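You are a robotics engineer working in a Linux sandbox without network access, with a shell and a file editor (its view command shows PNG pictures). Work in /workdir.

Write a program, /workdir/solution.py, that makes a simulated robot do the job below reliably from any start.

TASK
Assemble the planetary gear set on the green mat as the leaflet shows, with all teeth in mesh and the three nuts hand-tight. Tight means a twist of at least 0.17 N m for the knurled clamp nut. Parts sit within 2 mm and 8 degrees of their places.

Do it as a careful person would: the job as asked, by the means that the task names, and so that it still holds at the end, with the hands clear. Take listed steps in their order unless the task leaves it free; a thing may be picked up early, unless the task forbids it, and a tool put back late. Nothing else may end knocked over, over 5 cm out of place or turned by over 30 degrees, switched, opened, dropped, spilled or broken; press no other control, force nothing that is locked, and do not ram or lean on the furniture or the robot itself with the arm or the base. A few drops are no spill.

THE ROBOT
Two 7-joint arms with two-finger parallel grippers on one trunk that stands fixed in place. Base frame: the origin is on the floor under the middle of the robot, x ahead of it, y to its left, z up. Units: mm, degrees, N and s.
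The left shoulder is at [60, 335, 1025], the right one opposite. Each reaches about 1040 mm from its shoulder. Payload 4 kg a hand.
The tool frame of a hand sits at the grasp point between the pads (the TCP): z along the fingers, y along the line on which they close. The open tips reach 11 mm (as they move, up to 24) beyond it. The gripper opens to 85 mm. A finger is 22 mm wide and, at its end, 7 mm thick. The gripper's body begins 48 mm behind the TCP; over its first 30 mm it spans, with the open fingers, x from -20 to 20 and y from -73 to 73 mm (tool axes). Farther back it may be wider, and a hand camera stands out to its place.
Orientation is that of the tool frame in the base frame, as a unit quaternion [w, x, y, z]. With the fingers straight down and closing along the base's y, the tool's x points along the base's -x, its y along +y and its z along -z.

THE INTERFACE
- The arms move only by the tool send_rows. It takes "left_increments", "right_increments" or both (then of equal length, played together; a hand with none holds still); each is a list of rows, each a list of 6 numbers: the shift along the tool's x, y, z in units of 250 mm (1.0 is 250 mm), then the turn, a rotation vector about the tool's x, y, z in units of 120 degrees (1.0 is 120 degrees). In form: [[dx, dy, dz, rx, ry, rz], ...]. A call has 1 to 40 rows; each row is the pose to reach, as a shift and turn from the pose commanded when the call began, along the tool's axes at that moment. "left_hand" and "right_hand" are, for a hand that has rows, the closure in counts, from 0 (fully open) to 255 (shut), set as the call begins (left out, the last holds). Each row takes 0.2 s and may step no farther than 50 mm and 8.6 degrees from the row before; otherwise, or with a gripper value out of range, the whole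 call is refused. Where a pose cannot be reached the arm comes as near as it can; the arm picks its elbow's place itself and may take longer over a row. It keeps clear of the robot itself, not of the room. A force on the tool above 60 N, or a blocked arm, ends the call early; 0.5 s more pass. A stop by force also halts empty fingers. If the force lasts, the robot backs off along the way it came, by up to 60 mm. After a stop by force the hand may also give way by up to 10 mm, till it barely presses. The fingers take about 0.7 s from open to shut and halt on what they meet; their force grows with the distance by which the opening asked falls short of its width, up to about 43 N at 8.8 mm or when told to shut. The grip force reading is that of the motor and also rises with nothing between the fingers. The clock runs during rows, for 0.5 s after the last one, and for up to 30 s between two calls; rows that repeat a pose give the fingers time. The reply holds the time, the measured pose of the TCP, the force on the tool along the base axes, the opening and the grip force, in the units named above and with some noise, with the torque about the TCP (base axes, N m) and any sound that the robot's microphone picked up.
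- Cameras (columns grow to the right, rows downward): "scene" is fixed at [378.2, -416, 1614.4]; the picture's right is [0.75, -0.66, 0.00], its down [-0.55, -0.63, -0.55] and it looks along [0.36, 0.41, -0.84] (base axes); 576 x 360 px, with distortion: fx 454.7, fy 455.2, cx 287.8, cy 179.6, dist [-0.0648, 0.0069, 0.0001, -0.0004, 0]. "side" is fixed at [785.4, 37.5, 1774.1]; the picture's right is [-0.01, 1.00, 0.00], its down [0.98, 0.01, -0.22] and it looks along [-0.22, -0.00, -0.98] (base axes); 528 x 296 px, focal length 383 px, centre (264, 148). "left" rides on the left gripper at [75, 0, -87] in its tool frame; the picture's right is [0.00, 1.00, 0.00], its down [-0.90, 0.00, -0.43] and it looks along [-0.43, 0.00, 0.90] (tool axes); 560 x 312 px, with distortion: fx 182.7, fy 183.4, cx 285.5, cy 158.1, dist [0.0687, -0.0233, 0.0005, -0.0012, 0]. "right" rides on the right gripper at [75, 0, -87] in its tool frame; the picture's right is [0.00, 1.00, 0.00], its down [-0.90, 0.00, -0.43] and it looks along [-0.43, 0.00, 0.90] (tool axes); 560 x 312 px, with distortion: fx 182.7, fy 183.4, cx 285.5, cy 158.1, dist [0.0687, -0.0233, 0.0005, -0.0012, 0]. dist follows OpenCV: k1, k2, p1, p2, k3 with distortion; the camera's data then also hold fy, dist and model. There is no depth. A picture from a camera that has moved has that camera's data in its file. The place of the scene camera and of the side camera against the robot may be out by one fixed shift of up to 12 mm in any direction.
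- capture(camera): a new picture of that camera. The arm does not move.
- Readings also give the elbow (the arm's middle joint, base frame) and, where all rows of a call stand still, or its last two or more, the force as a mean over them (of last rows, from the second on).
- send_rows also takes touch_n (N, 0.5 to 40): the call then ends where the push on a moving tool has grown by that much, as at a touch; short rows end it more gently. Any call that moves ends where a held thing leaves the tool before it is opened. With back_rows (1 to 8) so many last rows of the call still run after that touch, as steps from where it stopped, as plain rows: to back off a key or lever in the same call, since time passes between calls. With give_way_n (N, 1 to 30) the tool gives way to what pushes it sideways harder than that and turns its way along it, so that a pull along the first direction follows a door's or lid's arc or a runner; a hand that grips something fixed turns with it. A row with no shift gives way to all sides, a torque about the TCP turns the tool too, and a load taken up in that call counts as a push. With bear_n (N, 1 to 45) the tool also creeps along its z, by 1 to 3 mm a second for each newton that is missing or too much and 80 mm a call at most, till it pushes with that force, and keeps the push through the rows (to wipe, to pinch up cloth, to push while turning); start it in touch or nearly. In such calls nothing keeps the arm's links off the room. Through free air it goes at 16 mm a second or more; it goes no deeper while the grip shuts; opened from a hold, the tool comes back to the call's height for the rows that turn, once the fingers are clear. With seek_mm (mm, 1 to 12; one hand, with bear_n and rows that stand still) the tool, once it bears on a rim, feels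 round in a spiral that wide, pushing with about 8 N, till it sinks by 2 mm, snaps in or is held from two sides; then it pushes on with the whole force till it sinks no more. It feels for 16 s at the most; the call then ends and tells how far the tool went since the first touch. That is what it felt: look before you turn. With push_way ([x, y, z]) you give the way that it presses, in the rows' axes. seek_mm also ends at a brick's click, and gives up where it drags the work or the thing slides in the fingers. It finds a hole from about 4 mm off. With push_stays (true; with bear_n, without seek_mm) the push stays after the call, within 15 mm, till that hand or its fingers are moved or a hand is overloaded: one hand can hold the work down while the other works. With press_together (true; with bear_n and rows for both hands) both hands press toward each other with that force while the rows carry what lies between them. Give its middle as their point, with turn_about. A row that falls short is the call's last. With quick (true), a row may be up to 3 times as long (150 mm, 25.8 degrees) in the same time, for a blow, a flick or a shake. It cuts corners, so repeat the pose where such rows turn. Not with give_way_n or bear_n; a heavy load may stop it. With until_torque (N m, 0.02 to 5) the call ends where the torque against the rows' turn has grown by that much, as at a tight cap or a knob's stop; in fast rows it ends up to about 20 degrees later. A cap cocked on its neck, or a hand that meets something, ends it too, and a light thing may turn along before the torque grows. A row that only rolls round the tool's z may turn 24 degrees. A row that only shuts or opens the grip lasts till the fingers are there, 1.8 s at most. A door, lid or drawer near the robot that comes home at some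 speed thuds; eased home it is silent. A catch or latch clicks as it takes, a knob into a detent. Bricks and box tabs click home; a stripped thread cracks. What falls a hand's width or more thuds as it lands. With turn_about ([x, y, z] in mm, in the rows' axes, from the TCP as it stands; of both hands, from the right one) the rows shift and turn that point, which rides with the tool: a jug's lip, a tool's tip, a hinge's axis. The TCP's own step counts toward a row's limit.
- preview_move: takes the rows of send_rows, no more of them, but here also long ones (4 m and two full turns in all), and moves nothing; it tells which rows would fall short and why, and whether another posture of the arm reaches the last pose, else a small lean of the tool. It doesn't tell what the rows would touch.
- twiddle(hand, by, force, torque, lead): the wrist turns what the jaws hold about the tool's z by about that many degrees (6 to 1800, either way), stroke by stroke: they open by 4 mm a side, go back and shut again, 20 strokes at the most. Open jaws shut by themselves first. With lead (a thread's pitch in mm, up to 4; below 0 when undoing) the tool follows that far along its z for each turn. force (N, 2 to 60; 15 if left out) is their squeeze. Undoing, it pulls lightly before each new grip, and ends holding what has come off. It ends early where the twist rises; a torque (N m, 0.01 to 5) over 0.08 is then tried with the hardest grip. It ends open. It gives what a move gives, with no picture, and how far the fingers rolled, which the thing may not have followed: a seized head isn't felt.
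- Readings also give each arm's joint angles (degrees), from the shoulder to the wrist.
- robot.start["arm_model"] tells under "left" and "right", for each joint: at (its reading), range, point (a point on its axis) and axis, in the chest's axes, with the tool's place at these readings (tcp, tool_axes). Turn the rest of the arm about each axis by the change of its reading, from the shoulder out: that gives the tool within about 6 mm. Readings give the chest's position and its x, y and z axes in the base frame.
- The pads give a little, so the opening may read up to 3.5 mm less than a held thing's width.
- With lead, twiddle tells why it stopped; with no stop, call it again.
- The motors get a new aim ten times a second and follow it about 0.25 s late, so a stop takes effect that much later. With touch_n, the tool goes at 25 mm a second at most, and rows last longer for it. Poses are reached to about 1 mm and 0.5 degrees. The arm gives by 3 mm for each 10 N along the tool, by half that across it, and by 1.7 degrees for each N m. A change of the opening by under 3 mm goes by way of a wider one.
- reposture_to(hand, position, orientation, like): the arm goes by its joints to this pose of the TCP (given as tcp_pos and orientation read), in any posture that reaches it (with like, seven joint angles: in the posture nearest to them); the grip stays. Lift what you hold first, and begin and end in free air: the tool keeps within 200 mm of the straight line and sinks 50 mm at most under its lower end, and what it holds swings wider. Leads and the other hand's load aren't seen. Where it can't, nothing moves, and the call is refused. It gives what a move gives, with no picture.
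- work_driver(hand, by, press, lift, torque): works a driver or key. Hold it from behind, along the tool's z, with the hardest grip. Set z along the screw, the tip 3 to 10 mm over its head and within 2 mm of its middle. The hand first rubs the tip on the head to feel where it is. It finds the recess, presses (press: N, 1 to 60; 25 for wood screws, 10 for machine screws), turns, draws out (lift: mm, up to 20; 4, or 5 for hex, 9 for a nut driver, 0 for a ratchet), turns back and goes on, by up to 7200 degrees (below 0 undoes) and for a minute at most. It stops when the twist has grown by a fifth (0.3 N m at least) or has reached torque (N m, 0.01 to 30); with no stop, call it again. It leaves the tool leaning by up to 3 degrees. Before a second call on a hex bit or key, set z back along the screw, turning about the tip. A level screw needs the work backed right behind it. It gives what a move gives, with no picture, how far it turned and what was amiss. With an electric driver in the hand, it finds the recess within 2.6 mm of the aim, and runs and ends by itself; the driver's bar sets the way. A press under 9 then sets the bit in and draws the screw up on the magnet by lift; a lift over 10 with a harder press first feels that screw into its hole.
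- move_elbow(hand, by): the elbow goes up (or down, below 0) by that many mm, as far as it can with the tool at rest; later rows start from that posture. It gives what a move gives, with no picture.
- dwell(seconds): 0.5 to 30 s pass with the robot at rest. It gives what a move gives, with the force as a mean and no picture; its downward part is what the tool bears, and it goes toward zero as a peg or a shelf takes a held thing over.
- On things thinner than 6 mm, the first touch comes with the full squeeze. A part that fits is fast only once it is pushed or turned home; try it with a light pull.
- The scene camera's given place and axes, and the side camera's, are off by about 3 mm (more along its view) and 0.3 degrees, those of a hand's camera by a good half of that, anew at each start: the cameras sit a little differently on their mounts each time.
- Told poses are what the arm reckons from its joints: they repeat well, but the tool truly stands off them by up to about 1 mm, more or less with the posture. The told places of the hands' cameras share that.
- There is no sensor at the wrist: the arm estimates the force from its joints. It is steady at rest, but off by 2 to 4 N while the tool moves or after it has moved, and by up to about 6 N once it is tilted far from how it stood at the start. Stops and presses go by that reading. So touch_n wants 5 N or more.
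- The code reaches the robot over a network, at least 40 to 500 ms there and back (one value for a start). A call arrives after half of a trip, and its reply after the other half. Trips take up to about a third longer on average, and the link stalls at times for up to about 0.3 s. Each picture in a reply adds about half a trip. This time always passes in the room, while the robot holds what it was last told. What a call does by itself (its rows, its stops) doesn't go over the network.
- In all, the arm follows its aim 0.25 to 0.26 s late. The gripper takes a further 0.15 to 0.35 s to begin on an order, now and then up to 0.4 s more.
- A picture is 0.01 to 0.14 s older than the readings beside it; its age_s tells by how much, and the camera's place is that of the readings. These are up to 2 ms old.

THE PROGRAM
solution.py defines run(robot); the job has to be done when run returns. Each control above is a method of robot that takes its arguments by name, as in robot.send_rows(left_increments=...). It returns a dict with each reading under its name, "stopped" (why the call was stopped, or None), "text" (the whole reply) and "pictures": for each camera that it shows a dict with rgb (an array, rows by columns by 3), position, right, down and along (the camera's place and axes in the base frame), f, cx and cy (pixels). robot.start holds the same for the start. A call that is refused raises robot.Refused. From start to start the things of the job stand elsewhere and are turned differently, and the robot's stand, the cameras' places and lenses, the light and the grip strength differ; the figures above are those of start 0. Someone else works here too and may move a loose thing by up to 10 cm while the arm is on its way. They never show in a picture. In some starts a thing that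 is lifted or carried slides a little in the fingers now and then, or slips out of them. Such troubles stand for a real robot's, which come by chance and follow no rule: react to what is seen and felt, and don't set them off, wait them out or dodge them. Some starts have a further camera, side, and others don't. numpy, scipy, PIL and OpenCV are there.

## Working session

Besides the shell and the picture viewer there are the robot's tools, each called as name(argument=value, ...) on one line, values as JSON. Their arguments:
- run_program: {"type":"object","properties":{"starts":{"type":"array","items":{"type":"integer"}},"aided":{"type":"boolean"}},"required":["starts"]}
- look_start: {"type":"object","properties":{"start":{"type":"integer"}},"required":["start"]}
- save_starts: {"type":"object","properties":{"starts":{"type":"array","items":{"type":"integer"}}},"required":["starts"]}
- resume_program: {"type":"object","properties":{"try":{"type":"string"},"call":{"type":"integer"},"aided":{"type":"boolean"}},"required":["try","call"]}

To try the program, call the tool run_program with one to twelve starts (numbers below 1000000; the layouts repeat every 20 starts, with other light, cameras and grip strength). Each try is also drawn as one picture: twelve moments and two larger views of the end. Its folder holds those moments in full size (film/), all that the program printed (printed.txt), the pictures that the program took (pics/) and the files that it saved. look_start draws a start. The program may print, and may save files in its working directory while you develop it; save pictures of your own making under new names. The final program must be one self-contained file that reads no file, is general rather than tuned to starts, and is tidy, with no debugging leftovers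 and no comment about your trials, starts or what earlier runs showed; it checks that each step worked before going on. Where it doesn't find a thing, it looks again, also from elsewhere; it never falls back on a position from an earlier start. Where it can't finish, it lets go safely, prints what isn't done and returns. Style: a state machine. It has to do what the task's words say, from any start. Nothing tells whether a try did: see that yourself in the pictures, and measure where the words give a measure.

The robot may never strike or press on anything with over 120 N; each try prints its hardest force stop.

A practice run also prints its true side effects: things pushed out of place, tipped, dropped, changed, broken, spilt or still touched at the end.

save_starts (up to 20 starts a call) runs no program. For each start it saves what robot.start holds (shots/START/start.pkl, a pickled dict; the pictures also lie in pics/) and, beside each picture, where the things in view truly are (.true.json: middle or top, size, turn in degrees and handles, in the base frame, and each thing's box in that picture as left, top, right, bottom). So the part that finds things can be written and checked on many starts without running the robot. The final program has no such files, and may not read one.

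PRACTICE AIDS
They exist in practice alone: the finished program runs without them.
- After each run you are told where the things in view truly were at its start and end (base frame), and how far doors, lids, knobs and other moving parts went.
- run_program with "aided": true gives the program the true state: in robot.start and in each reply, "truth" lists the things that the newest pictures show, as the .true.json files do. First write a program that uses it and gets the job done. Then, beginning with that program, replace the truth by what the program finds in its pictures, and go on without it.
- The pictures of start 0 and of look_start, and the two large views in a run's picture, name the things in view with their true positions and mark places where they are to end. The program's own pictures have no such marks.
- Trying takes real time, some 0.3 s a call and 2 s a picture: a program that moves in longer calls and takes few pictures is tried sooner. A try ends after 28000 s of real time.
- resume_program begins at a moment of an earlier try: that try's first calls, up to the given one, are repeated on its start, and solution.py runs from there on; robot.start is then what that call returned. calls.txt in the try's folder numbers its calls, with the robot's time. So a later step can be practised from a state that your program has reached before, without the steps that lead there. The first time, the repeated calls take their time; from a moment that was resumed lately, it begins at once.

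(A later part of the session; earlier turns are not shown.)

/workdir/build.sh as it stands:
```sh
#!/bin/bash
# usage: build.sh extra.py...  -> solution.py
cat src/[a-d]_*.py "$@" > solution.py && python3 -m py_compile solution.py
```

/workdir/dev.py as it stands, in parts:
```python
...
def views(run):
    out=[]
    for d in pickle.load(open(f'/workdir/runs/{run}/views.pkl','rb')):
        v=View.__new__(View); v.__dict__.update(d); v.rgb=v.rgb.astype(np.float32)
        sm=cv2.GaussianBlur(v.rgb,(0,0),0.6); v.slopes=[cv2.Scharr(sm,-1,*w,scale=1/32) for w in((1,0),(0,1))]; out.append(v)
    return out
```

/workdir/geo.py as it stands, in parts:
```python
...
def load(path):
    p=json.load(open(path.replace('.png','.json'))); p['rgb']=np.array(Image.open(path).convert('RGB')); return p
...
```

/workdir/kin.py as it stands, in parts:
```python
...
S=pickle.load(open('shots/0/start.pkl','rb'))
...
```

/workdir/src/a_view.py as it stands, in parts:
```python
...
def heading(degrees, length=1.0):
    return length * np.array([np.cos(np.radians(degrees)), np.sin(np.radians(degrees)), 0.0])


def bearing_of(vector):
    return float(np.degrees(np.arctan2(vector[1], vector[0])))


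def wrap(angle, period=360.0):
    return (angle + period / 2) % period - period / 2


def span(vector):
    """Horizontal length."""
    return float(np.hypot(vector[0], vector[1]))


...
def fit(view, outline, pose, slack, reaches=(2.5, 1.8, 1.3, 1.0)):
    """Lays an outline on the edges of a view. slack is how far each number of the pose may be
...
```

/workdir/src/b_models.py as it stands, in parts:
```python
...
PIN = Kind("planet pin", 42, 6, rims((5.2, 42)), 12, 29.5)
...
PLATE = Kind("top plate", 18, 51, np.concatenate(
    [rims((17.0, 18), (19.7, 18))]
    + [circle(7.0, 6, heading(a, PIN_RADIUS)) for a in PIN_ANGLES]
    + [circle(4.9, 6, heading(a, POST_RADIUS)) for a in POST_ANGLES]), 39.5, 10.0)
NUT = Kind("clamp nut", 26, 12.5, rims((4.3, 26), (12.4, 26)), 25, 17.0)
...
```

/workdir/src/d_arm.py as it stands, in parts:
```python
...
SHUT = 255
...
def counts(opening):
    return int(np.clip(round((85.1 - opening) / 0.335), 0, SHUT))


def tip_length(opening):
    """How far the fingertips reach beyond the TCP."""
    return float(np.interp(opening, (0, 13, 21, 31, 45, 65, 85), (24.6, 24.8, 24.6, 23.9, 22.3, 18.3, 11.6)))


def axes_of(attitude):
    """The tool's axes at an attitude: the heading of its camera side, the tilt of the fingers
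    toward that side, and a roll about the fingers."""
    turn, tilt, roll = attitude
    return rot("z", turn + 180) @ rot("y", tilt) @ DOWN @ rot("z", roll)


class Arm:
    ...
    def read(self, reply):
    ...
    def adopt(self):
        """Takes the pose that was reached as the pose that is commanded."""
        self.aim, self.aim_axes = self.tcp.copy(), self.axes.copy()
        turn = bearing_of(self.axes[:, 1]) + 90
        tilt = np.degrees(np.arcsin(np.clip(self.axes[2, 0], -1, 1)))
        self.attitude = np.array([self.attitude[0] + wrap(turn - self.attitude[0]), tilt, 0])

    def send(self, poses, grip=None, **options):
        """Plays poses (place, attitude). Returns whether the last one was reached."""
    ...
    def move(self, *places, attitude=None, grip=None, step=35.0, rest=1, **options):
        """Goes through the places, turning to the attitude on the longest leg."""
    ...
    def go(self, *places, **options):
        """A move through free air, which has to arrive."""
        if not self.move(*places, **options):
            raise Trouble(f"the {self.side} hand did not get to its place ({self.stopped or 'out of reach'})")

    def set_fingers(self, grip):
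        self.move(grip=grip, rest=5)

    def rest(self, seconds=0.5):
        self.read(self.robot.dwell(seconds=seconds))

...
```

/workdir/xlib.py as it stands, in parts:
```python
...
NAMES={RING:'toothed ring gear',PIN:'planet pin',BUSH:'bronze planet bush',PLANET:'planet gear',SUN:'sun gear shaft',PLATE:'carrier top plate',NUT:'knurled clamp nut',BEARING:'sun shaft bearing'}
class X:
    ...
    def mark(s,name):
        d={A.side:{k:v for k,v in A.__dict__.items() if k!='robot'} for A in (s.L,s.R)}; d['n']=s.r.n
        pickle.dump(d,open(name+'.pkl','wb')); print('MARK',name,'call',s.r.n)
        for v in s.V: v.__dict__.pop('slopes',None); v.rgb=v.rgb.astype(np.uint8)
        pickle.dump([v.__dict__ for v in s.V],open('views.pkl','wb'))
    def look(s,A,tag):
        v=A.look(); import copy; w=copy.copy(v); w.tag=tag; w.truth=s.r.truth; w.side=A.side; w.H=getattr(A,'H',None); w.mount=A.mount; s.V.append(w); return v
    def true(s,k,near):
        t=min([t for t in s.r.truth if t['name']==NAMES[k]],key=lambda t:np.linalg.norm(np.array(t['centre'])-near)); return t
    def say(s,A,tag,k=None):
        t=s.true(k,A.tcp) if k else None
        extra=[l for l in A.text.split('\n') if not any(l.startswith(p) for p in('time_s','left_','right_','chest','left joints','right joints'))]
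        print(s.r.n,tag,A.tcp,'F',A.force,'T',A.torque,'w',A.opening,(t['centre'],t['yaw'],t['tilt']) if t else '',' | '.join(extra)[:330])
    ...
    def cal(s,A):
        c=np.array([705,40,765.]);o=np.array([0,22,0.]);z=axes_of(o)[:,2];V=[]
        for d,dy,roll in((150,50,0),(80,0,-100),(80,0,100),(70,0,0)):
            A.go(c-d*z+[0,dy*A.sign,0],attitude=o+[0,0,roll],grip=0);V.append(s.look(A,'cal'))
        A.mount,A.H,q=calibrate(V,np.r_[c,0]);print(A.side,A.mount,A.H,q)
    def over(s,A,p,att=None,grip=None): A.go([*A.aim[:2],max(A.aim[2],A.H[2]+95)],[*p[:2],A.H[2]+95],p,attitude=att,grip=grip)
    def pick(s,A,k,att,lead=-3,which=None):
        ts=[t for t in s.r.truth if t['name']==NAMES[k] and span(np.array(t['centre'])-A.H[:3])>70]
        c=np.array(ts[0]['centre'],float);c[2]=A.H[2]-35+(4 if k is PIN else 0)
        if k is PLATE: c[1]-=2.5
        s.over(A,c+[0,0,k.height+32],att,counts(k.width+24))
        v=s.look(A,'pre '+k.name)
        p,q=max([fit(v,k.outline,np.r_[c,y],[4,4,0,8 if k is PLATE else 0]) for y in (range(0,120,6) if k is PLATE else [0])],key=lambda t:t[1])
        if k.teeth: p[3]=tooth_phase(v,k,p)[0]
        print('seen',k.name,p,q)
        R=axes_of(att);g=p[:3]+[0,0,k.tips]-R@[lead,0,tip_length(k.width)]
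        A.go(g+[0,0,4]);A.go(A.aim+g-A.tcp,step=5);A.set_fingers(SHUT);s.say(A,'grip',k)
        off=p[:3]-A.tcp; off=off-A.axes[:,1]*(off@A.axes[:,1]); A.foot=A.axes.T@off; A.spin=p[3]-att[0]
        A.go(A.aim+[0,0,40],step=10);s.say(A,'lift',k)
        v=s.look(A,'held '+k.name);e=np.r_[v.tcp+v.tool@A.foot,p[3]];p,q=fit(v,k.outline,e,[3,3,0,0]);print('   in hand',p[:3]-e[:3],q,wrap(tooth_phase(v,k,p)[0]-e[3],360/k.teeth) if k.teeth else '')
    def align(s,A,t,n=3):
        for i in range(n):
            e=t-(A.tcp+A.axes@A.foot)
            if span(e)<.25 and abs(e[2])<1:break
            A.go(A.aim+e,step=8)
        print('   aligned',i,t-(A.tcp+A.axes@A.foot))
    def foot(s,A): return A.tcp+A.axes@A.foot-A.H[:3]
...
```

View /workdir/v/a.png

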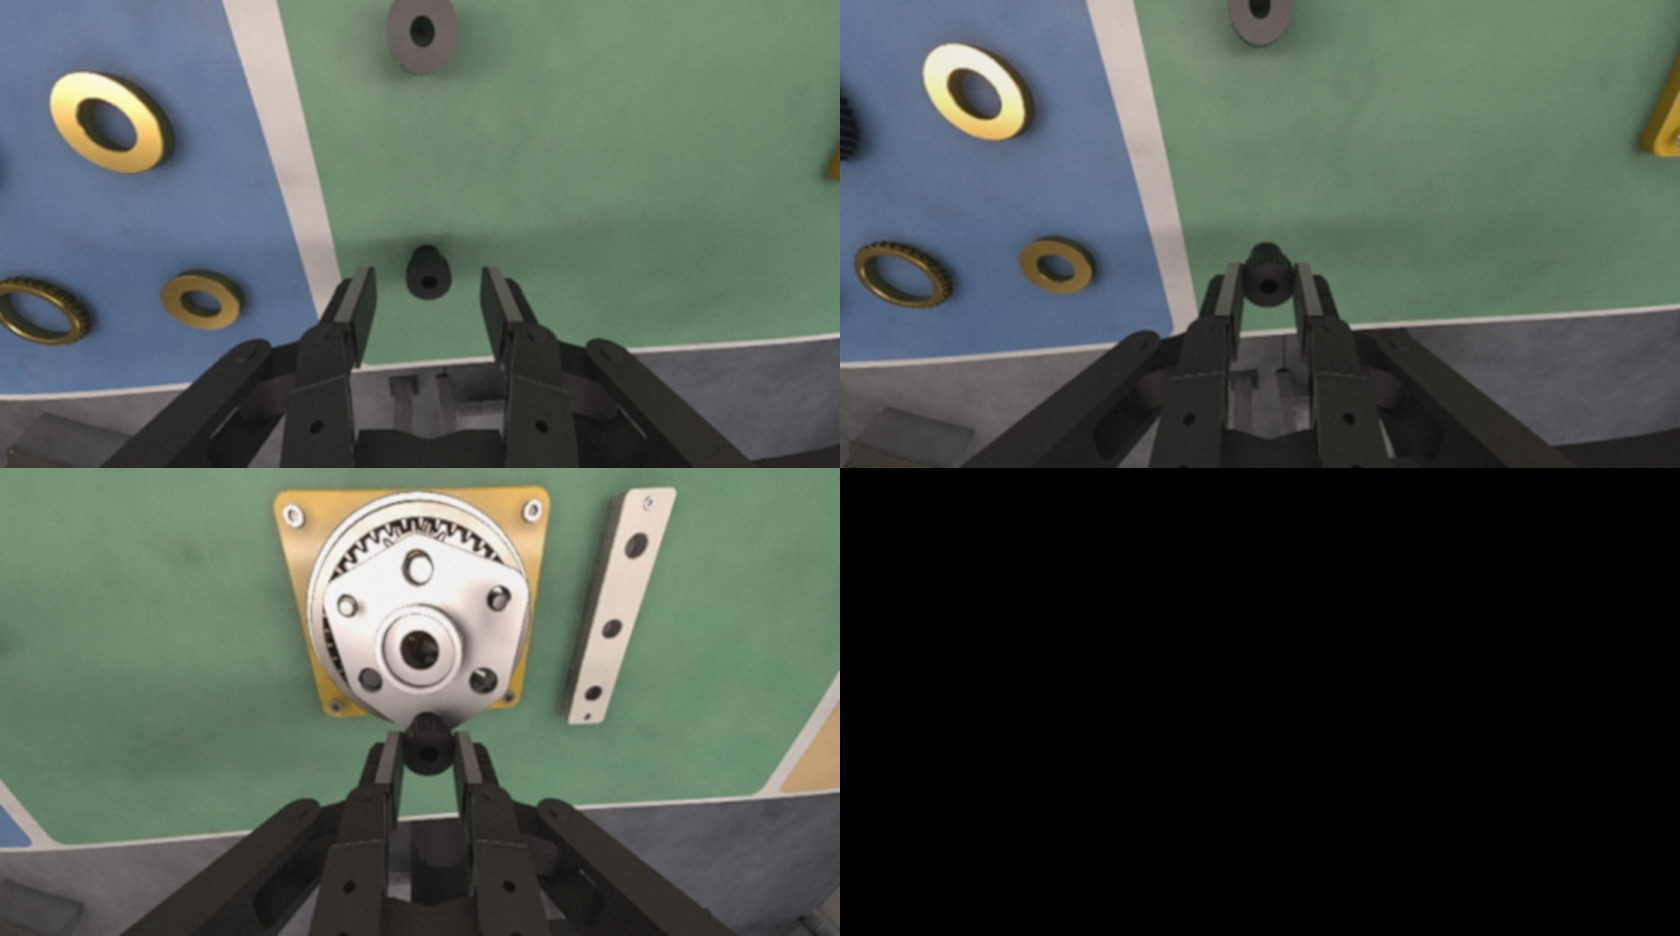

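```bash
cd /workdir && cat > x1.py <<'EOF'
def run(robot):
    x=X(robot,'/workdir/runs/009_start2/cal.pkl');L,R=x.L,x.R
    A=L;k=NUT;att=(0,0,0);x.look(A,'t')
    x.pick(A,k,att,0)
    t=A.H[:3]+heading(180,40)+[0,0,44]
    x.over(A,t-axes_of(att)@A.foot+[0,0,6],att);x.align(A,t);x.look(A,'hover nut')
    A.move(A.aim-[0,0,14],step=1,touch_n=6);x.say(A,'down %s'%x.foot(A),k);x.mark('nutdown')
    for i in range(12):
        A.read(x.r.twiddle(hand='left',by=360,force=15,torque=0.25,lead=1.25));x.say(A,'tw %s'%x.foot(A),k)
        if A.stopped: break
    x.mark('nut1')
EOF
./build.sh xlib.py x1.py
```

```text
(no output)
```

resume_program(try="009_start2", call=23, aided=true)

```text
start 2: the program ran to its end; ended at 85 s after 15 calls; force stops 0; side effects: none; picture: runs/014_start2/film.png
truly, at the start (base frame, mm): toothed ring gear middle [620.0, 225.0, 737.0], turned -128.0 degrees; planet pin middle [645.0, -95.0, 755.0], turned 137.0 degrees; bronze planet bush middle [568.0, -163.0, 742.0], turned -124.0 degrees; planet gear middle [663.0, -185.0, 742.0], turned 66.0 degrees; planet pin middle [695.0, -95.0, 755.0], turned -13.0 degrees; bronze planet bush middle [586.0, -247.0, 742.0], turned 106.0 degrees; planet gear middle [665.0, -270.0, 742.0], turned -7.0 degrees; planet pin middle [745.0, -95.0, 755.0], turned 85.0 degrees; bronze planet bush middle [535.0, 42.0, 742.0], turned -139.0 degrees; planet gear middle [747.0, -176.0, 742.0], turned 125.0 degrees; sun gear shaft middle [640.0, 401.0, 757.0], turned 35.0 degrees; carrier top plate middle [770.0, 211.0, 739.0], turned -163.0 degrees; sun shaft bearing middle [789.0, -278.0, 736.0], turned 179.0 degrees; knurled clamp nut middle [597.0, 346.0, 743.0], turned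 10.0 degrees; knurled clamp nut middle [704.0, 345.0, 743.0], turned -23.0 degrees; knurled clamp nut middle [904.0, 341.0, 743.0], turned 1.0 degrees
truly, at the end (base frame, mm): toothed ring gear middle [620.0, 225.0, 737.0], turned -128.0 degrees; planet pin middle [645.0, -95.0, 755.0], turned 137.0 degrees; bronze planet bush middle [568.0, -163.0, 742.0], turned -124.0 degrees; planet gear middle [663.0, -185.0, 742.0], turned 66.0 degrees; planet pin middle [695.0, -95.0, 755.0], turned -13.0 degrees; bronze planet bush middle [586.0, -247.0, 742.0], turned 106.0 degrees; planet gear middle [665.0, -270.0, 742.0], turned -7.0 degrees; planet pin middle [745.0, -95.0, 755.0], turned 85.0 degrees; bronze planet bush middle [535.0, 42.0, 742.0], turned -139.0 degrees; planet gear middle [747.0, -176.0, 742.0], turned 125.0 degrees; sun gear shaft middle [640.0, 401.0, 757.0], turned 35.0 degrees; carrier top plate middle [770.0, 211.0, 739.0], turned -163.0 degrees; sun shaft bearing middle [789.0, -278.0, 736.0], turned 179.0 degrees; knurled clamp nut middle [683.0, 301.0, 743.0], turned 12.0 degrees; knurled clamp nut middle [704.0, 345.0, 743.0], turned -23.0 degrees; knurled clamp nut middle [904.0, 341.0, 743.0], turned 1.0 degrees
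seen clamp nut [598.57 345.36 729.46   0.  ] 0.09302325581395349
29 grip [598.6 345.9 770.3] F [0.3 0.3 0.1] T [-0.01  0.2  -0.02] w 0.0 ([683.0, 301.0, 743.0], 12.0, 0) 
30 lift [599.  345.6 810.5] F [-0.4  2.1 -0.1] T [-0.22  0.1  -0.1 ] w 0.0 ([683.0, 301.0, 743.0], 12.0, 0) 
   in hand [1.55 0.08 0.  ] 0.11627906976744186 
   aligned 2 [0.03 0.35 0.2 ]
37 down [-40.13   0.25  29.9 ] [664.3  39.7 835.2] F [ 0.5 -0.1  0.5] T [0.08 0.29 0.02] w 0.0 ([683.0, 301.0, 743.0], 12.0, 0) 
MARK nutdown call 37
38 tw [-40.13   0.25  30.1 ] [664.3  39.7 835.4] F [ 0.  -0.8 -0.3] T [0.2  0.18 0.01] w 0.0 ([683.0, 301.0, 743.0], 12.0, 0) fingers rolled: 0.0 | strokes: 0 | stopped: the jaws are shut, and hold nothing
MARK nut1 call 38
```

```bash
cd /workdir && python3 - <<'EOF'
s=open('xlib.py').read()
old=s[s.index("        ts=[t for t in s.r.truth"):s.index("        p,q=max([fit(v,k.outline")]
new='''        c0=None
        for i in range(3):
            ts=[t for t in s.r.truth if t['name']==NAMES[k] and span(np.array(t['centre'])-A.H[:3])>70]
            c=np.array(ts[which or 0]['centre'],float);c[2]=A.H[2]-35+(4 if k is PIN else 0)
            if k is PLATE: c[1]-=2.5
            if c0 is not None and span(c-c0)<2: break
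            c0=c
            s.over(A,c+[0,0,k.height+32],att,counts(k.width+24))
            v=s.look(A,'pre '+k.name)
'''
open('xlib.py','w').write(s.replace(old,new))
EOF
./build.sh xlib.py x1.py
```

```text
(no output)
```

resume_program(try="009_start2", call=23, aided=true)

```text
start 2: the program ran to its end; ended at 295 s after 23 calls; force stops 0; side effects: none; picture: runs/015_start2/film.png
truly, at the start (base frame, mm): toothed ring gear middle [620.0, 225.0, 737.0], turned -128.0 degrees; planet pin middle [645.0, -95.0, 755.0], turned 137.0 degrees; bronze planet bush middle [568.0, -163.0, 742.0], turned -124.0 degrees; planet gear middle [663.0, -185.0, 742.0], turned 66.0 degrees; planet pin middle [695.0, -95.0, 755.0], turned -13.0 degrees; bronze planet bush middle [586.0, -247.0, 742.0], turned 106.0 degrees; planet gear middle [665.0, -270.0, 742.0], turned -7.0 degrees; planet pin middle [745.0, -95.0, 755.0], turned 85.0 degrees; bronze planet bush middle [535.0, 42.0, 742.0], turned -139.0 degrees; planet gear middle [747.0, -176.0, 742.0], turned 125.0 degrees; sun gear shaft middle [640.0, 401.0, 757.0], turned 35.0 degrees; carrier top plate middle [770.0, 211.0, 739.0], turned -163.0 degrees; sun shaft bearing middle [789.0, -278.0, 736.0], turned 179.0 degrees; knurled clamp nut middle [597.0, 346.0, 743.0], turned 10.0 degrees; knurled clamp nut middle [704.0, 345.0, 743.0], turned -23.0 degrees; knurled clamp nut middle [904.0, 341.0, 743.0], turned 1.0 degrees
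truly, at the end (base frame, mm): toothed ring gear middle [620.0, 225.0, 737.0], turned -128.0 degrees; planet pin middle [645.0, -95.0, 755.0], turned 137.0 degrees; bronze planet bush middle [568.0, -163.0, 742.0], turned -124.0 degrees; planet gear middle [663.0, -185.0, 742.0], turned 66.0 degrees; planet pin middle [695.0, -95.0, 755.0], turned -13.0 degrees; bronze planet bush middle [586.0, -247.0, 742.0], turned 106.0 degrees; planet gear middle [665.0, -270.0, 742.0], turned -7.0 degrees; planet pin middle [745.0, -95.0, 755.0], turned 85.0 degrees; bronze planet bush middle [535.0, 42.0, 742.0], turned -139.0 degrees; planet gear middle [747.0, -176.0, 742.0], turned 125.0 degrees; sun gear shaft middle [640.0, 401.0, 757.0], turned 35.0 degrees; carrier top plate middle [770.0, 211.0, 739.0], turned -163.0 degrees; sun shaft bearing middle [789.0, -278.0, 736.0], turned 179.0 degrees; knurled clamp nut middle [665.0, 40.0, 808.0], turned 12.0 degrees; knurled clamp nut middle [704.0, 345.0, 743.0], turned -23.0 degrees; knurled clamp nut middle [904.0, 341.0, 743.0], turned 1.0 degrees
seen clamp nut [682.7  301.24 729.46   0.  ] 0.8372093023255814
31 grip [683.4 301.5 771.7] F [-0.4  1.7  1.2] T [-0.24  0.2  -0.01] w 24.4 ([683.0, 302.0, 743.0], 12.0, 0) 
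32 lift [682.7 301.8 811.5] F [ 0.4  1.  -1.9] T [-0.15  0.11 -0.08] w 24.4 ([683.0, 302.0, 783.0], 12.0, 0) 
   in hand [-0.55 -0.08  0.  ] 0.627906976744186 
   aligned 2 [0.2  0.34 0.5 ]
39 down [-40.2    0.44  37.4 ] [664.9  39.8 844.1] F [0.  0.5 0.1] T [0.03 0.09 0.04] w 24.4 ([665.0, 40.0, 815.0], 12.0, 0) stopped in row 8 (left hand): the force on the tool changed by as much as was asked; the commanded pose now lies on the row's line, as far along as the tool got
MARK nutdown call 39
40 tw [-39.07   0.25  36.3 ] [664.8  39.7 843. ] F [-0.8  1.9 -0.5] T [-0.25  0.05 -0.06] w 37.2 ([665.0, 40.0, 814.0], 13.0, 0) fingers rolled: 360.0 | strokes: 3
41 tw [-39.44   0.5   35.4 ] [664.6  39.7 842.1] F [0.1 0.1 0.5] T [ 0.06  0.2  -0.1 ] w 37.2 ([665.0, 40.0, 813.0], 13.0, 0) fingers rolled: 360.0 | strokes: 3
42 tw [-39.     0.32  34.9 ] [664.7  39.6 841.6] F [0.7 0.7 0.5] T [-0.01  0.38 -0.02] w 37.2 ([665.0, 40.0, 812.0], 14.0, 0) fingers rolled: 360.0 | strokes: 3
43 tw [-38.95   0.34  33.61] [664.5  39.7 840.3] F [-0.1  0.3 -0.6] T [ 0.05  0.16 -0.05] w 37.2 ([665.0, 40.0, 810.0], 14.0, 0) fingers rolled: 360.0 | strokes: 3
44 tw [-38.32  -0.12  32.5 ] [665.3  39.5 839.2] F [-0.3  0.7  0.3] T [-0.02 -0.02 -0.09] w 37.2 ([665.0, 40.0, 809.0], 14.0, 0) fingers rolled: 360.0 | strokes: 3
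45 tw [-38.23   0.19  30.9 ] [665.3  39.9 837.6] F [ 0.8  0.8 -0.7] T [-0.05  0.22 -0.05] w 37.2 ([665.0, 40.0, 808.0], 14.0, 0) fingers rolled: 360.0 | strokes: 3
46 tw [-39.94   0.25  31.  ] [665.   39.9 837.7] F [-0.6  0.8 -0.4] T [-0.04  0.06 -0.07] w 37.7 ([665.0, 40.0, 808.0], 12.0, 0) fingers rolled: 2.0 | strokes: 2 | stopped: the twist at the wrist rose to the torque asked for
MARK nut1 call 46
```

```bash
cd /workdir && cat > x1.py <<'EOF'
def run(robot):
    x=X(robot,'/workdir/runs/015_start2/nut1.pkl');L,R=x.L,x.R
    A=L;k=NUT;A.rest(1);A.adopt();print(A.attitude);x.say(A,'start',k)
    for i in range(3):
        A.rest(1);print(A.torque)
    A.set_fingers(SHUT);A.rest(1);x.say(A,'shut',k)
    h=A.attitude[0]
    for d in (2,4,6,8,10,13,16,20,25,30,40,50,60):
        A.move(attitude=(h-d,0,0),rest=5);t=x.true(k,A.tcp);print(d,'hand %.1f'%wrap(bearing_of(A.axes[:,1])+90-h),'Tz',A.torque[2],t['yaw'],t['centre'],A.stopped,[l for l in A.text.split('\n') if 'heard' in l])
    A.set_fingers(counts(33));x.say(A,'open',k)
EOF
./build.sh xlib.py x1.py
```

```text
(no output)
```

resume_program(try="015_start2", call=46, aided=true)

```text
start 2: the program ran to its end; ended at 335 s after 20 calls; force stops 0; side effects: none; picture: runs/016_start2/film.png
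truly, at the start (base frame, mm): toothed ring gear middle [620.0, 225.0, 737.0], turned -128.0 degrees; planet pin middle [645.0, -95.0, 755.0], turned 137.0 degrees; bronze planet bush middle [568.0, -163.0, 742.0], turned -124.0 degrees; planet gear middle [663.0, -185.0, 742.0], turned 66.0 degrees; planet pin middle [695.0, -95.0, 755.0], turned -13.0 degrees; bronze planet bush middle [586.0, -247.0, 742.0], turned 106.0 degrees; planet gear middle [665.0, -270.0, 742.0], turned -7.0 degrees; planet pin middle [745.0, -95.0, 755.0], turned 85.0 degrees; bronze planet bush middle [535.0, 42.0, 742.0], turned -139.0 degrees; planet gear middle [747.0, -176.0, 742.0], turned 125.0 degrees; sun gear shaft middle [640.0, 401.0, 757.0], turned 35.0 degrees; carrier top plate middle [770.0, 211.0, 739.0], turned -163.0 degrees; sun shaft bearing middle [789.0, -278.0, 736.0], turned 179.0 degrees; knurled clamp nut middle [597.0, 346.0, 743.0], turned 10.0 degrees; knurled clamp nut middle [704.0, 345.0, 743.0], turned -23.0 degrees; knurled clamp nut middle [904.0, 341.0, 743.0], turned 1.0 degrees
truly, at the end (base frame, mm): toothed ring gear middle [620.0, 225.0, 737.0], turned -128.0 degrees; planet pin middle [645.0, -95.0, 755.0], turned 137.0 degrees; bronze planet bush middle [568.0, -163.0, 742.0], turned -124.0 degrees; planet gear middle [663.0, -185.0, 742.0], turned 66.0 degrees; planet pin middle [695.0, -95.0, 755.0], turned -13.0 degrees; bronze planet bush middle [586.0, -247.0, 742.0], turned 106.0 degrees; planet gear middle [665.0, -270.0, 742.0], turned -7.0 degrees; planet pin middle [745.0, -95.0, 755.0], turned 85.0 degrees; bronze planet bush middle [535.0, 42.0, 742.0], turned -139.0 degrees; planet gear middle [747.0, -176.0, 742.0],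 turned 125.0 degrees; sun gear shaft middle [640.0, 401.0, 757.0], turned 35.0 degrees; carrier top plate middle [770.0, 211.0, 739.0], turned -163.0 degrees; sun shaft bearing middle [789.0, -278.0, 736.0], turned 179.0 degrees; knurled clamp nut middle [665.0, 40.0, 808.0], turned 12.0 degrees; knurled clamp nut middle [704.0, 345.0, 743.0], turned -23.0 degrees; knurled clamp nut middle [904.0, 341.0, 743.0], turned 1.0 degrees
[-4.59  0.24  0.  ]
47 start [664.9  39.8 837.5] F [-0.4  0.8 -0.1] T [-0.08  0.07 -0.1 ] w 37.7 ([665.0, 40.0, 808.0], 12.0, 0) 
[ 0.01  0.1  -0.1 ]
[-0.01  0.05 -0.1 ]
[ 0.07  0.05 -0.13]
52 shut [664.9  39.8 837.6] F [-0.6 -0.3 -0.1] T [ 0.13  0.05 -0.14] w 24.4 ([665.0, 40.0, 808.0], 12.0, 0) 
2 hand -1.3 Tz 0.29 12.0 [665.0, 40.0, 808.0] None []
4 hand -3.4 Tz 0.51 12.0 [665.0, 40.0, 808.0] None []
6 hand -5.5 Tz 0.35 12.0 [665.0, 40.0, 808.0] None []
8 hand -7.5 Tz 0.32 12.0 [665.0, 40.0, 808.0] None []
10 hand -9.4 Tz 0.38 12.0 [665.0, 40.0, 808.0] None []
13 hand -12.7 Tz 0.27 12.0 [665.0, 40.0, 808.0] None []
16 hand -15.9 Tz 0.23 12.0 [665.0, 40.0, 808.0] None []
20 hand -19.8 Tz 0.08 12.0 [665.0, 40.0, 808.0] None []
25 hand -25.2 Tz -0.02 12.0 [665.0, 40.0, 808.0] None []
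30 hand -29.5 Tz 0.21 12.0 [665.0, 40.0, 808.0] None []
40 hand -39.5 Tz 0.28 12.0 [665.0, 40.0, 808.0] None []
50 hand -49.9 Tz 0.05 12.0 [665.0, 40.0, 808.0] None []
60 hand -59.4 Tz 0.33 12.0 [665.0, 40.0, 808.0] None []
66 open [664.9  39.5 837.5] F [0.3 0.3 0.2] T [ 0.02  0.33 -0.04] w 33.2 ([665.0, 40.0, 808.0], 12.0, 0)
```

```bash
cd /workdir && cat > x1.py <<'EOF'
def run(robot):
    x=X(robot,'/workdir/runs/015_start2/nut1.pkl');L,R=x.L,x.R
    A=L;k=NUT;A.rest(1);A.adopt();A.go(A.aim+[0,0,40]);x.look(A,'t')
    for a,tilt,which,lean in ((300,32,2,5),(60,22,1,1)):
        att=(0,tilt,0);x.pick(A,k,att,-3,which=1 if which==2 else 0)
        post=A.H[:3]+heading(a,40);out=bearing_of(post-A.shoulder);att=(out+50,tilt,0)
        t=post+[0,0,44]
        x.over(A,t-axes_of(att)@A.foot+[0,0,6],att);x.align(A,t);x.look(A,'hover nut')
        A.move(A.aim-[0,0,12],step=1,touch_n=6);x.say(A,'down %s'%x.foot(A),k)
        f=A.aim+A.aim_axes@A.foot-[0,0,0.7]
        poses=[]
        for i in range(1,15):
            o=np.array([out+50-100*i/14,tilt,0]);poses.append((f-[0,0,1.25*100/360*i/14]-axes_of(o)@A.foot,o))
        A.send(poses);x.say(A,'turn %s'%x.foot(A),k)
        A.move(A.aim+[0,0,4],step=1,touch_n=6);x.say(A,'pull %s'%x.foot(A),k)
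        A.go(poses[-1][0],step=1);z=(A.tcp+A.axes@A.foot)[2]
        A.set_fingers(counts(36));A.go(A.aim+[0,0,15]);x.say(A,'open',k)
        att=(out,lean,0);g=np.r_[post[:2],z+21.5]-axes_of(att)@[0,0,tip_length(25)-4.5]
        A.go(g+[0,0,15],attitude=att);A.go(g+[0,0,4]);A.go(A.aim+g-A.tcp,step=5);x.say(A,'ready',k)
        for i in range(4):
            A.read(x.r.twiddle(hand='left',by=1440,force=15,torque=0.25,lead=1.25));x.say(A,'tw',k)
            if A.stopped: break
        A.adopt();print(A.attitude);A.go(A.aim+[0,0,40],step=10);x.look(A,'after');x.say(A,'up',k)
EOF
./build.sh xlib.py x1.py
```

```text
(no output)
```

resume_program(try="015_start2", call=46, aided=true)

```text
start 2: the program ran to its end; ended at 711 s after 55 calls; force stops 0; side effects: none; picture: runs/017_start2/film.png
truly, at the start (base frame, mm): toothed ring gear middle [620.0, 225.0, 737.0], turned -128.0 degrees; planet pin middle [645.0, -95.0, 755.0], turned 137.0 degrees; bronze planet bush middle [568.0, -163.0, 742.0], turned -124.0 degrees; planet gear middle [663.0, -185.0, 742.0], turned 66.0 degrees; planet pin middle [695.0, -95.0, 755.0], turned -13.0 degrees; bronze planet bush middle [586.0, -247.0, 742.0], turned 106.0 degrees; planet gear middle [665.0, -270.0, 742.0], turned -7.0 degrees; planet pin middle [745.0, -95.0, 755.0], turned 85.0 degrees; bronze planet bush middle [535.0, 42.0, 742.0], turned -139.0 degrees; planet gear middle [747.0, -176.0, 742.0], turned 125.0 degrees; sun gear shaft middle [640.0, 401.0, 757.0], turned 35.0 degrees; carrier top plate middle [770.0, 211.0, 739.0], turned -163.0 degrees; sun shaft bearing middle [789.0, -278.0, 736.0], turned 179.0 degrees; knurled clamp nut middle [597.0, 346.0, 743.0],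 turned 10.0 degrees; knurled clamp nut middle [704.0, 345.0, 743.0], turned -23.0 degrees; knurled clamp nut middle [904.0, 341.0, 743.0], turned 1.0 degrees
truly, at the end (base frame, mm): toothed ring gear middle [620.0, 225.0, 737.0], turned -128.0 degrees; planet pin middle [645.0, -95.0, 755.0], turned 137.0 degrees; bronze planet bush middle [568.0, -163.0, 742.0], turned -124.0 degrees; planet gear middle [663.0, -185.0, 742.0], turned 66.0 degrees; planet pin middle [695.0, -95.0, 755.0], turned -13.0 degrees; bronze planet bush middle [586.0, -247.0, 742.0], turned 106.0 degrees; planet gear middle [665.0, -270.0, 742.0], turned -7.0 degrees; planet pin middle [745.0, -95.0, 755.0], turned 85.0 degrees; bronze planet bush middle [535.0, 42.0, 742.0], turned -139.0 degrees; planet gear middle [747.0, -176.0, 742.0], turned 125.0 degrees; sun gear shaft middle [640.0, 401.0, 757.0], turned 35.0 degrees; carrier top plate middle [770.0, 211.0, 739.0], turned -163.0 degrees; sun shaft bearing middle [789.0, -278.0, 736.0], turned 179.0 degrees; knurled clamp nut middle [665.0, 40.0, 808.0], turned 12.0 degrees; knurled clamp nut middle [725.0, 75.0, 808.0], turned 6.0 degrees; knurled clamp nut middle [725.0, 5.0, 809.0], turned 91.0 degrees
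3.7 855.4] F [0.2 0.7 1.1] T [0.34 0.32 0.01] w 36.0 ([725.0, 5.0, 815.0], -75.0, 0) 
70 ready [722.8   5.8 843.6] F [-0.3  2.   0.2] T [-0.1   0.14  0.06] w 36.0 ([725.0, 5.0, 815.0], -75.0, 0) 
71 tw [723.2   6.2 843.6] F [0.  0.6 0.1] T [0.   0.22 0.06] w 37.2 ([725.0, 5.0, 812.0], 128.0, 0) fingers rolled: 880.0 | strokes: 6
72 tw [723.7   5.9 842.8] F [-0.1 -0.3  0.6] T [0.13 0.11 0.07] w 37.2 ([725.0, 5.0, 810.0], 128.0, 0) fingers rolled: 720.0 | strokes: 5
73 tw [721.8   4.4 846.8] F [ 1.  -0.3 -0.4] T [ 0.18  0.22 -0.02] w 0.0 ([725.0, 5.0, 809.0], 91.0, 0) fingers rolled: 41.0 | strokes: 1 | stopped: the grip shut on nothing
[0.03 4.24 0.  ]
75 up [720.8   5.3 886.4] F [ 0.5  0.4 -1.2] T [ 0.1   0.27 -0.12] w 0.0 ([725.0, 5.0, 809.0], 91.0, 0) 
seen clamp nut [703.06 344.77 729.46   0.  ] 0.872093023255814
80 grip [696.9 344.9 770.7] F [ 0.1  0.8 -0.2] T [0.08 0.29 0.18] w 24.8 ([704.0, 345.0, 743.0], -23.0, 0) 
81 lift [697.  345.  810.6] F [ 0.2  1.5 -0.9] T [ 0.03  0.3  -0.03] w 24.8 ([704.0, 345.0, 783.0], -22.0, 0) 
   in hand [0.19 0.1  0.  ] 0.43023255813953487 
   aligned 2 [-0.62  0.62  0.62]
88 down [19.7  34.51 37.29] [718.8  71.  843. ] F [-1.4  1.9 -0.4] T [-0.03  0.28  0.06] w 24.8 ([725.0, 75.0, 815.0], 7.0, 0) stopped in row 9 (left hand): the force on the tool changed by as much as was asked; the commanded pose now lies on the row's line, as far along as the tool got
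89 turn [20.12 35.47 37.12] [722.6  80.9 842.8] F [-2.6  2.4  1.4] T [0.15 0.19 0.  ] w 24.8 ([725.0, 75.0, 815.0], -93.0, 0) 
90 pull [20.12 35.47 37.12] [722.6  80.9 842.8] F [-0.8  2.  -3.9] T [ 0.12  0.21 -0.06] w 24.8 ([725.0, 75.0, 815.0], -93.0, 0) 
93 open [723.8  79.7 857.3] F [ 1.2  1.  -0.8] T [-0.04  0.2  -0.05] w 36.4 ([725.0, 75.0, 815.0], -93.0, 0) 
96 ready [724.3  73.9 842.9] F [-0.2  0.4 -1.1] T [0.04 0.2  0.15] w 36.4 ([725.0, 75.0, 815.0], -93.0, 0) 
97 tw [724.7  74.1 840.3] F [ 1.1  0.4 -0.4] T [0.08 0.11 0.07] w 37.2 ([725.0, 75.0, 812.0], 103.0, 0) fingers rolled: 880.0 | strokes: 6
98 tw [725.2  73.5 838.5] F [0.9 0.  0.9] T [0.09 0.3  0.06] w 37.2 ([725.0, 75.0, 810.0], 103.0, 0) fingers rolled: 720.0 | strokes: 5
99 tw [725.1  74.4 836.7] F [-0.2  0.3 -0.3] T [ 0.14  0.   -0.06] w 36.4 ([725.0, 75.0, 808.0], 6.0, 0) fingers rolled: 450.0 | strokes: 5 | stopped: the twist at the wrist rose to the torque asked for
[-41.69   0.     0.  ]
101 up [725.1  74.4 876.8] F [ 2.7  1.1 -1.3] T [ 0.    0.45 -0.15] w 36.4 ([725.0, 75.0, 808.0], 6.0, 0)
```

```bash
cd /workdir && head -10 runs/017_start2/printed.txt | cut -c1-300; cat kin.py | head -60
```

```text
seen clamp nut [902.65 340.56 729.46   0.  ] 0.7209302325581395
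54 grip [893.3 340.9 769.2] F [0.3 1.1 1. ] T [0.23 0.35 0.02] w 24.8 ([904.0, 341.0, 743.0], 1.0, 0) 
55 lift [893.4 341.  808.4] F [-0.4  1.8 -2.7] T [ 0.13  0.09 -0.03] w 24.8 ([904.0, 342.0, 782.0], 1.0, 0) 
   in hand [ 0.09 -0.08  0.  ] 0.7790697674418605 
   aligned 2 [-0.48  0.07  0.81]
62 down [ 19.48 -34.71  37.59] [715.3   1.1 841.8] F [0.5 1.6 0.4] T [-0.08  0.25  0.01] w 24.8 ([725.0, 5.0, 815.0], 25.0, 0) stopped in row 12 (left hand): the force on the tool changed by as much as was asked; the commanded pose now lies on the row's line, as far along as the tool got
63 turn [ 20.13 -33.71  37.39] [722.4  14.8 841.6] F [-0.2  1.1  2.5] T [0.39 0.14 0.13] w 24.8 ([725.0, 5.0, 815.0], -75.0, 0) 
64 pull [ 20.07 -33.76  37.38] [722.4  14.7 841.6] F [ 1.4  2.  -5.9] T [0.2  0.12 0.05] w 24.8 ([725.0, 5.0, 815.0], -75.0, 0) 
67 open [722.4  13.7 855.4] F [0.2 0.7 1.1] T [0.34 0.32 0.01] w 36.0 ([725.0, 5.0, 815.0], -75.0, 0) 
70 ready [722.8   5.8 843.6] F [-0.3  2.   0.2] T [-0.1   0.14  0.06] w 36.0 ([725.0, 5.0, 815.0], -75.0, 0) 
import numpy as np, pickle
from scipy.spatial.transform import Rotation as Rot
from scipy.optimize import least_squares, minimize
S=pickle.load(open('shots/0/start.pkl','rb'))
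def fk(side,q):
    m=S['arm_model'][side]; R=np.eye(3); t=np.zeros(3)
    for a,p,ax,qq in zip(m['at'],m['point'],m['axis'],q):
        p=np.array(p); Rj=Rot.from_rotvec(np.array(ax)/np.linalg.norm(ax)*np.radians(qq-a)).as_matrix()
        t=t+R@(p-Rj@p); R=R@Rj
    return R@np.array(m['tcp'])+t+S['chest position'], R@np.array(m['tool_axes']).T
def ik(side,p,R,q0=None):
    m=S['arm_model'][side]; q0=np.array(m['at'] if q0 is None else q0,float); lo,hi=np.array(m['range']).T
    def f(q):
        P,Q=fk(side,q); return np.r_[P-p,300*Rot.from_matrix(Q@R.T).as_rotvec(),0.01*(q-q0)]
    r=least_squares(f,q0,bounds=(lo,hi)); return r.x,np.linalg.norm(r.fun[:6])
```

```bash
cd /workdir && df -h . | tail -1; python3 - <<'EOF'
from kin import *
np.set_printoptions(precision=1,suppress=True)
m=S['arm_model']['left'];P=np.array(m['point']);print(P,m['tcp'],m['range'],S['arm_model']['right']['range'])
print([np.linalg.norm(P[i]-P[j]) for i,j in((1,3),(3,5))],np.linalg.norm(P[5]-m['tcp']))
import pickle
c=pickle.load(open('cal3.pkl','rb'));print(type(c))
for k in c: print(k,c[k])
EOF
python3 - <<'EOF'
from dev import *
V=views('012_start2')
for i in (16,17):
    v=V[i];t=[t for t in v.truth if 'sun gear' in t['name']][0];print(v.tag,v.tool.T@(np.array(t['centre'])-v.tcp),np.array(t['centre'])-v.tcp,t['tilt'])
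EOF
```

```text
/dev/vda        252G  1.8G   80G   3% /
[[  60.   330.  -128.4]
 [  59.6  335.4    0. ]
 [ 130.4  347.   197.9]
 [ 197.9  347.3  397.2]
 [ 353.5  214.1  358.1]
 [ 434.4  148.8  337.5]
 [ 434.7  148.9  170. ]] [435.0, 149.0, 28.0] [[-175.0, 175.0], [-126.0, 126.0], [-175.0, 175.0], [2.0, 145.0], [-175.0, 175.0], [-117.0, 117.0], [-175.0, 175.0]] [[-175.0, 175.0], [-126.0, 126.0], [-175.0, 175.0], [2.0, 145.0], [-175.0, 175.0], [-117.0, 117.0], [-175.0, 175.0]]
[np.float64(420.75686565996756), np.float64(314.4814620927599)] 309.5006462028795
<class 'dict'>
('runs/007_start0/data.pkl', 'left') (array([-0.9,  1.4, -0. ,  0.1, -0.2, -0. ]), array([704.7,  39.3, 765.6,  -0.1]))
('runs/007_start0/data.pkl', 'right') (array([-1.8,  0.2, -2.6,  0.2, -0. , -0.1]), array([704.9,  39.1, 765.7,  -0. ]))
('runs/008_start13/data.pkl', 'left') (array([-0.7,  0.4,  1.7, -0.1, -0.2, -0. ]), array([704.2,  39.9, 764.3,  -0.1]))
('runs/008_start13/data.pkl', 'right') (array([-0.7,  1. , -0.5, -0.1, -0. , -0.1]), array([704.4,  39.7, 765. ,   0. ]))
('runs/008_start2/data.pkl', 'left') (array([ 0. , -0.4, -0.6, -0.1, -0. , -0. ]), array([704.3,  39.9, 764.5,  -0.1]))
('runs/008_start2/data.pkl', 'right') (array([ 1.4, -0.9, -1.9,  0.1,  0. ,  0.1]), array([705. ,  39.2, 765.2,   0. ]))
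('runs/008_start31/data.pkl', 'left') (array([-0.9,  0.3, -2.2, -0. ,  0. , -0.1]), array([704.1,  39.7, 764.6,  -0. ]))
('runs/008_start31/data.pkl', 'right') (array([-0.4,  0.5,  1.1,  0.1, -0.1,  0.1]), array([704. ,  40.6, 764.8,  -0. ]))
('runs/008_start8/data.pkl', 'left') (array([-0.8, -0.3, -1. , -0.1, -0.4, -0.1]), array([705. ,  40. , 765.7,   0. ]))
('runs/008_start8/data.pkl', 'right') (array([-0.8, -0.1, -0.1,  0.2,  0. , -0.1]), array([705.1,  38.8, 765. ,   0. ]))
('runs/008_start9/data.pkl', 'left') (array([-0.1, -0.6, -3.2, -0. , -0. ,  0. ]), array([704.6,  40.4, 764.8,  -0.1]))
('runs/008_start9/data.pkl', 'right') (array([ 1.5,  0.4, -3.9, -0.1, -0.1, -0.2]), array([704.4,  39.8, 765.1,   0. ]))
held sun shaft [-5.75 -0.52 33.2 ] [  7.21   0.55 -32.91] 0
hover sun shaft [-7.25 -0.14 35.7 ] [  6.61   1.51 -35.8 ] 0
```

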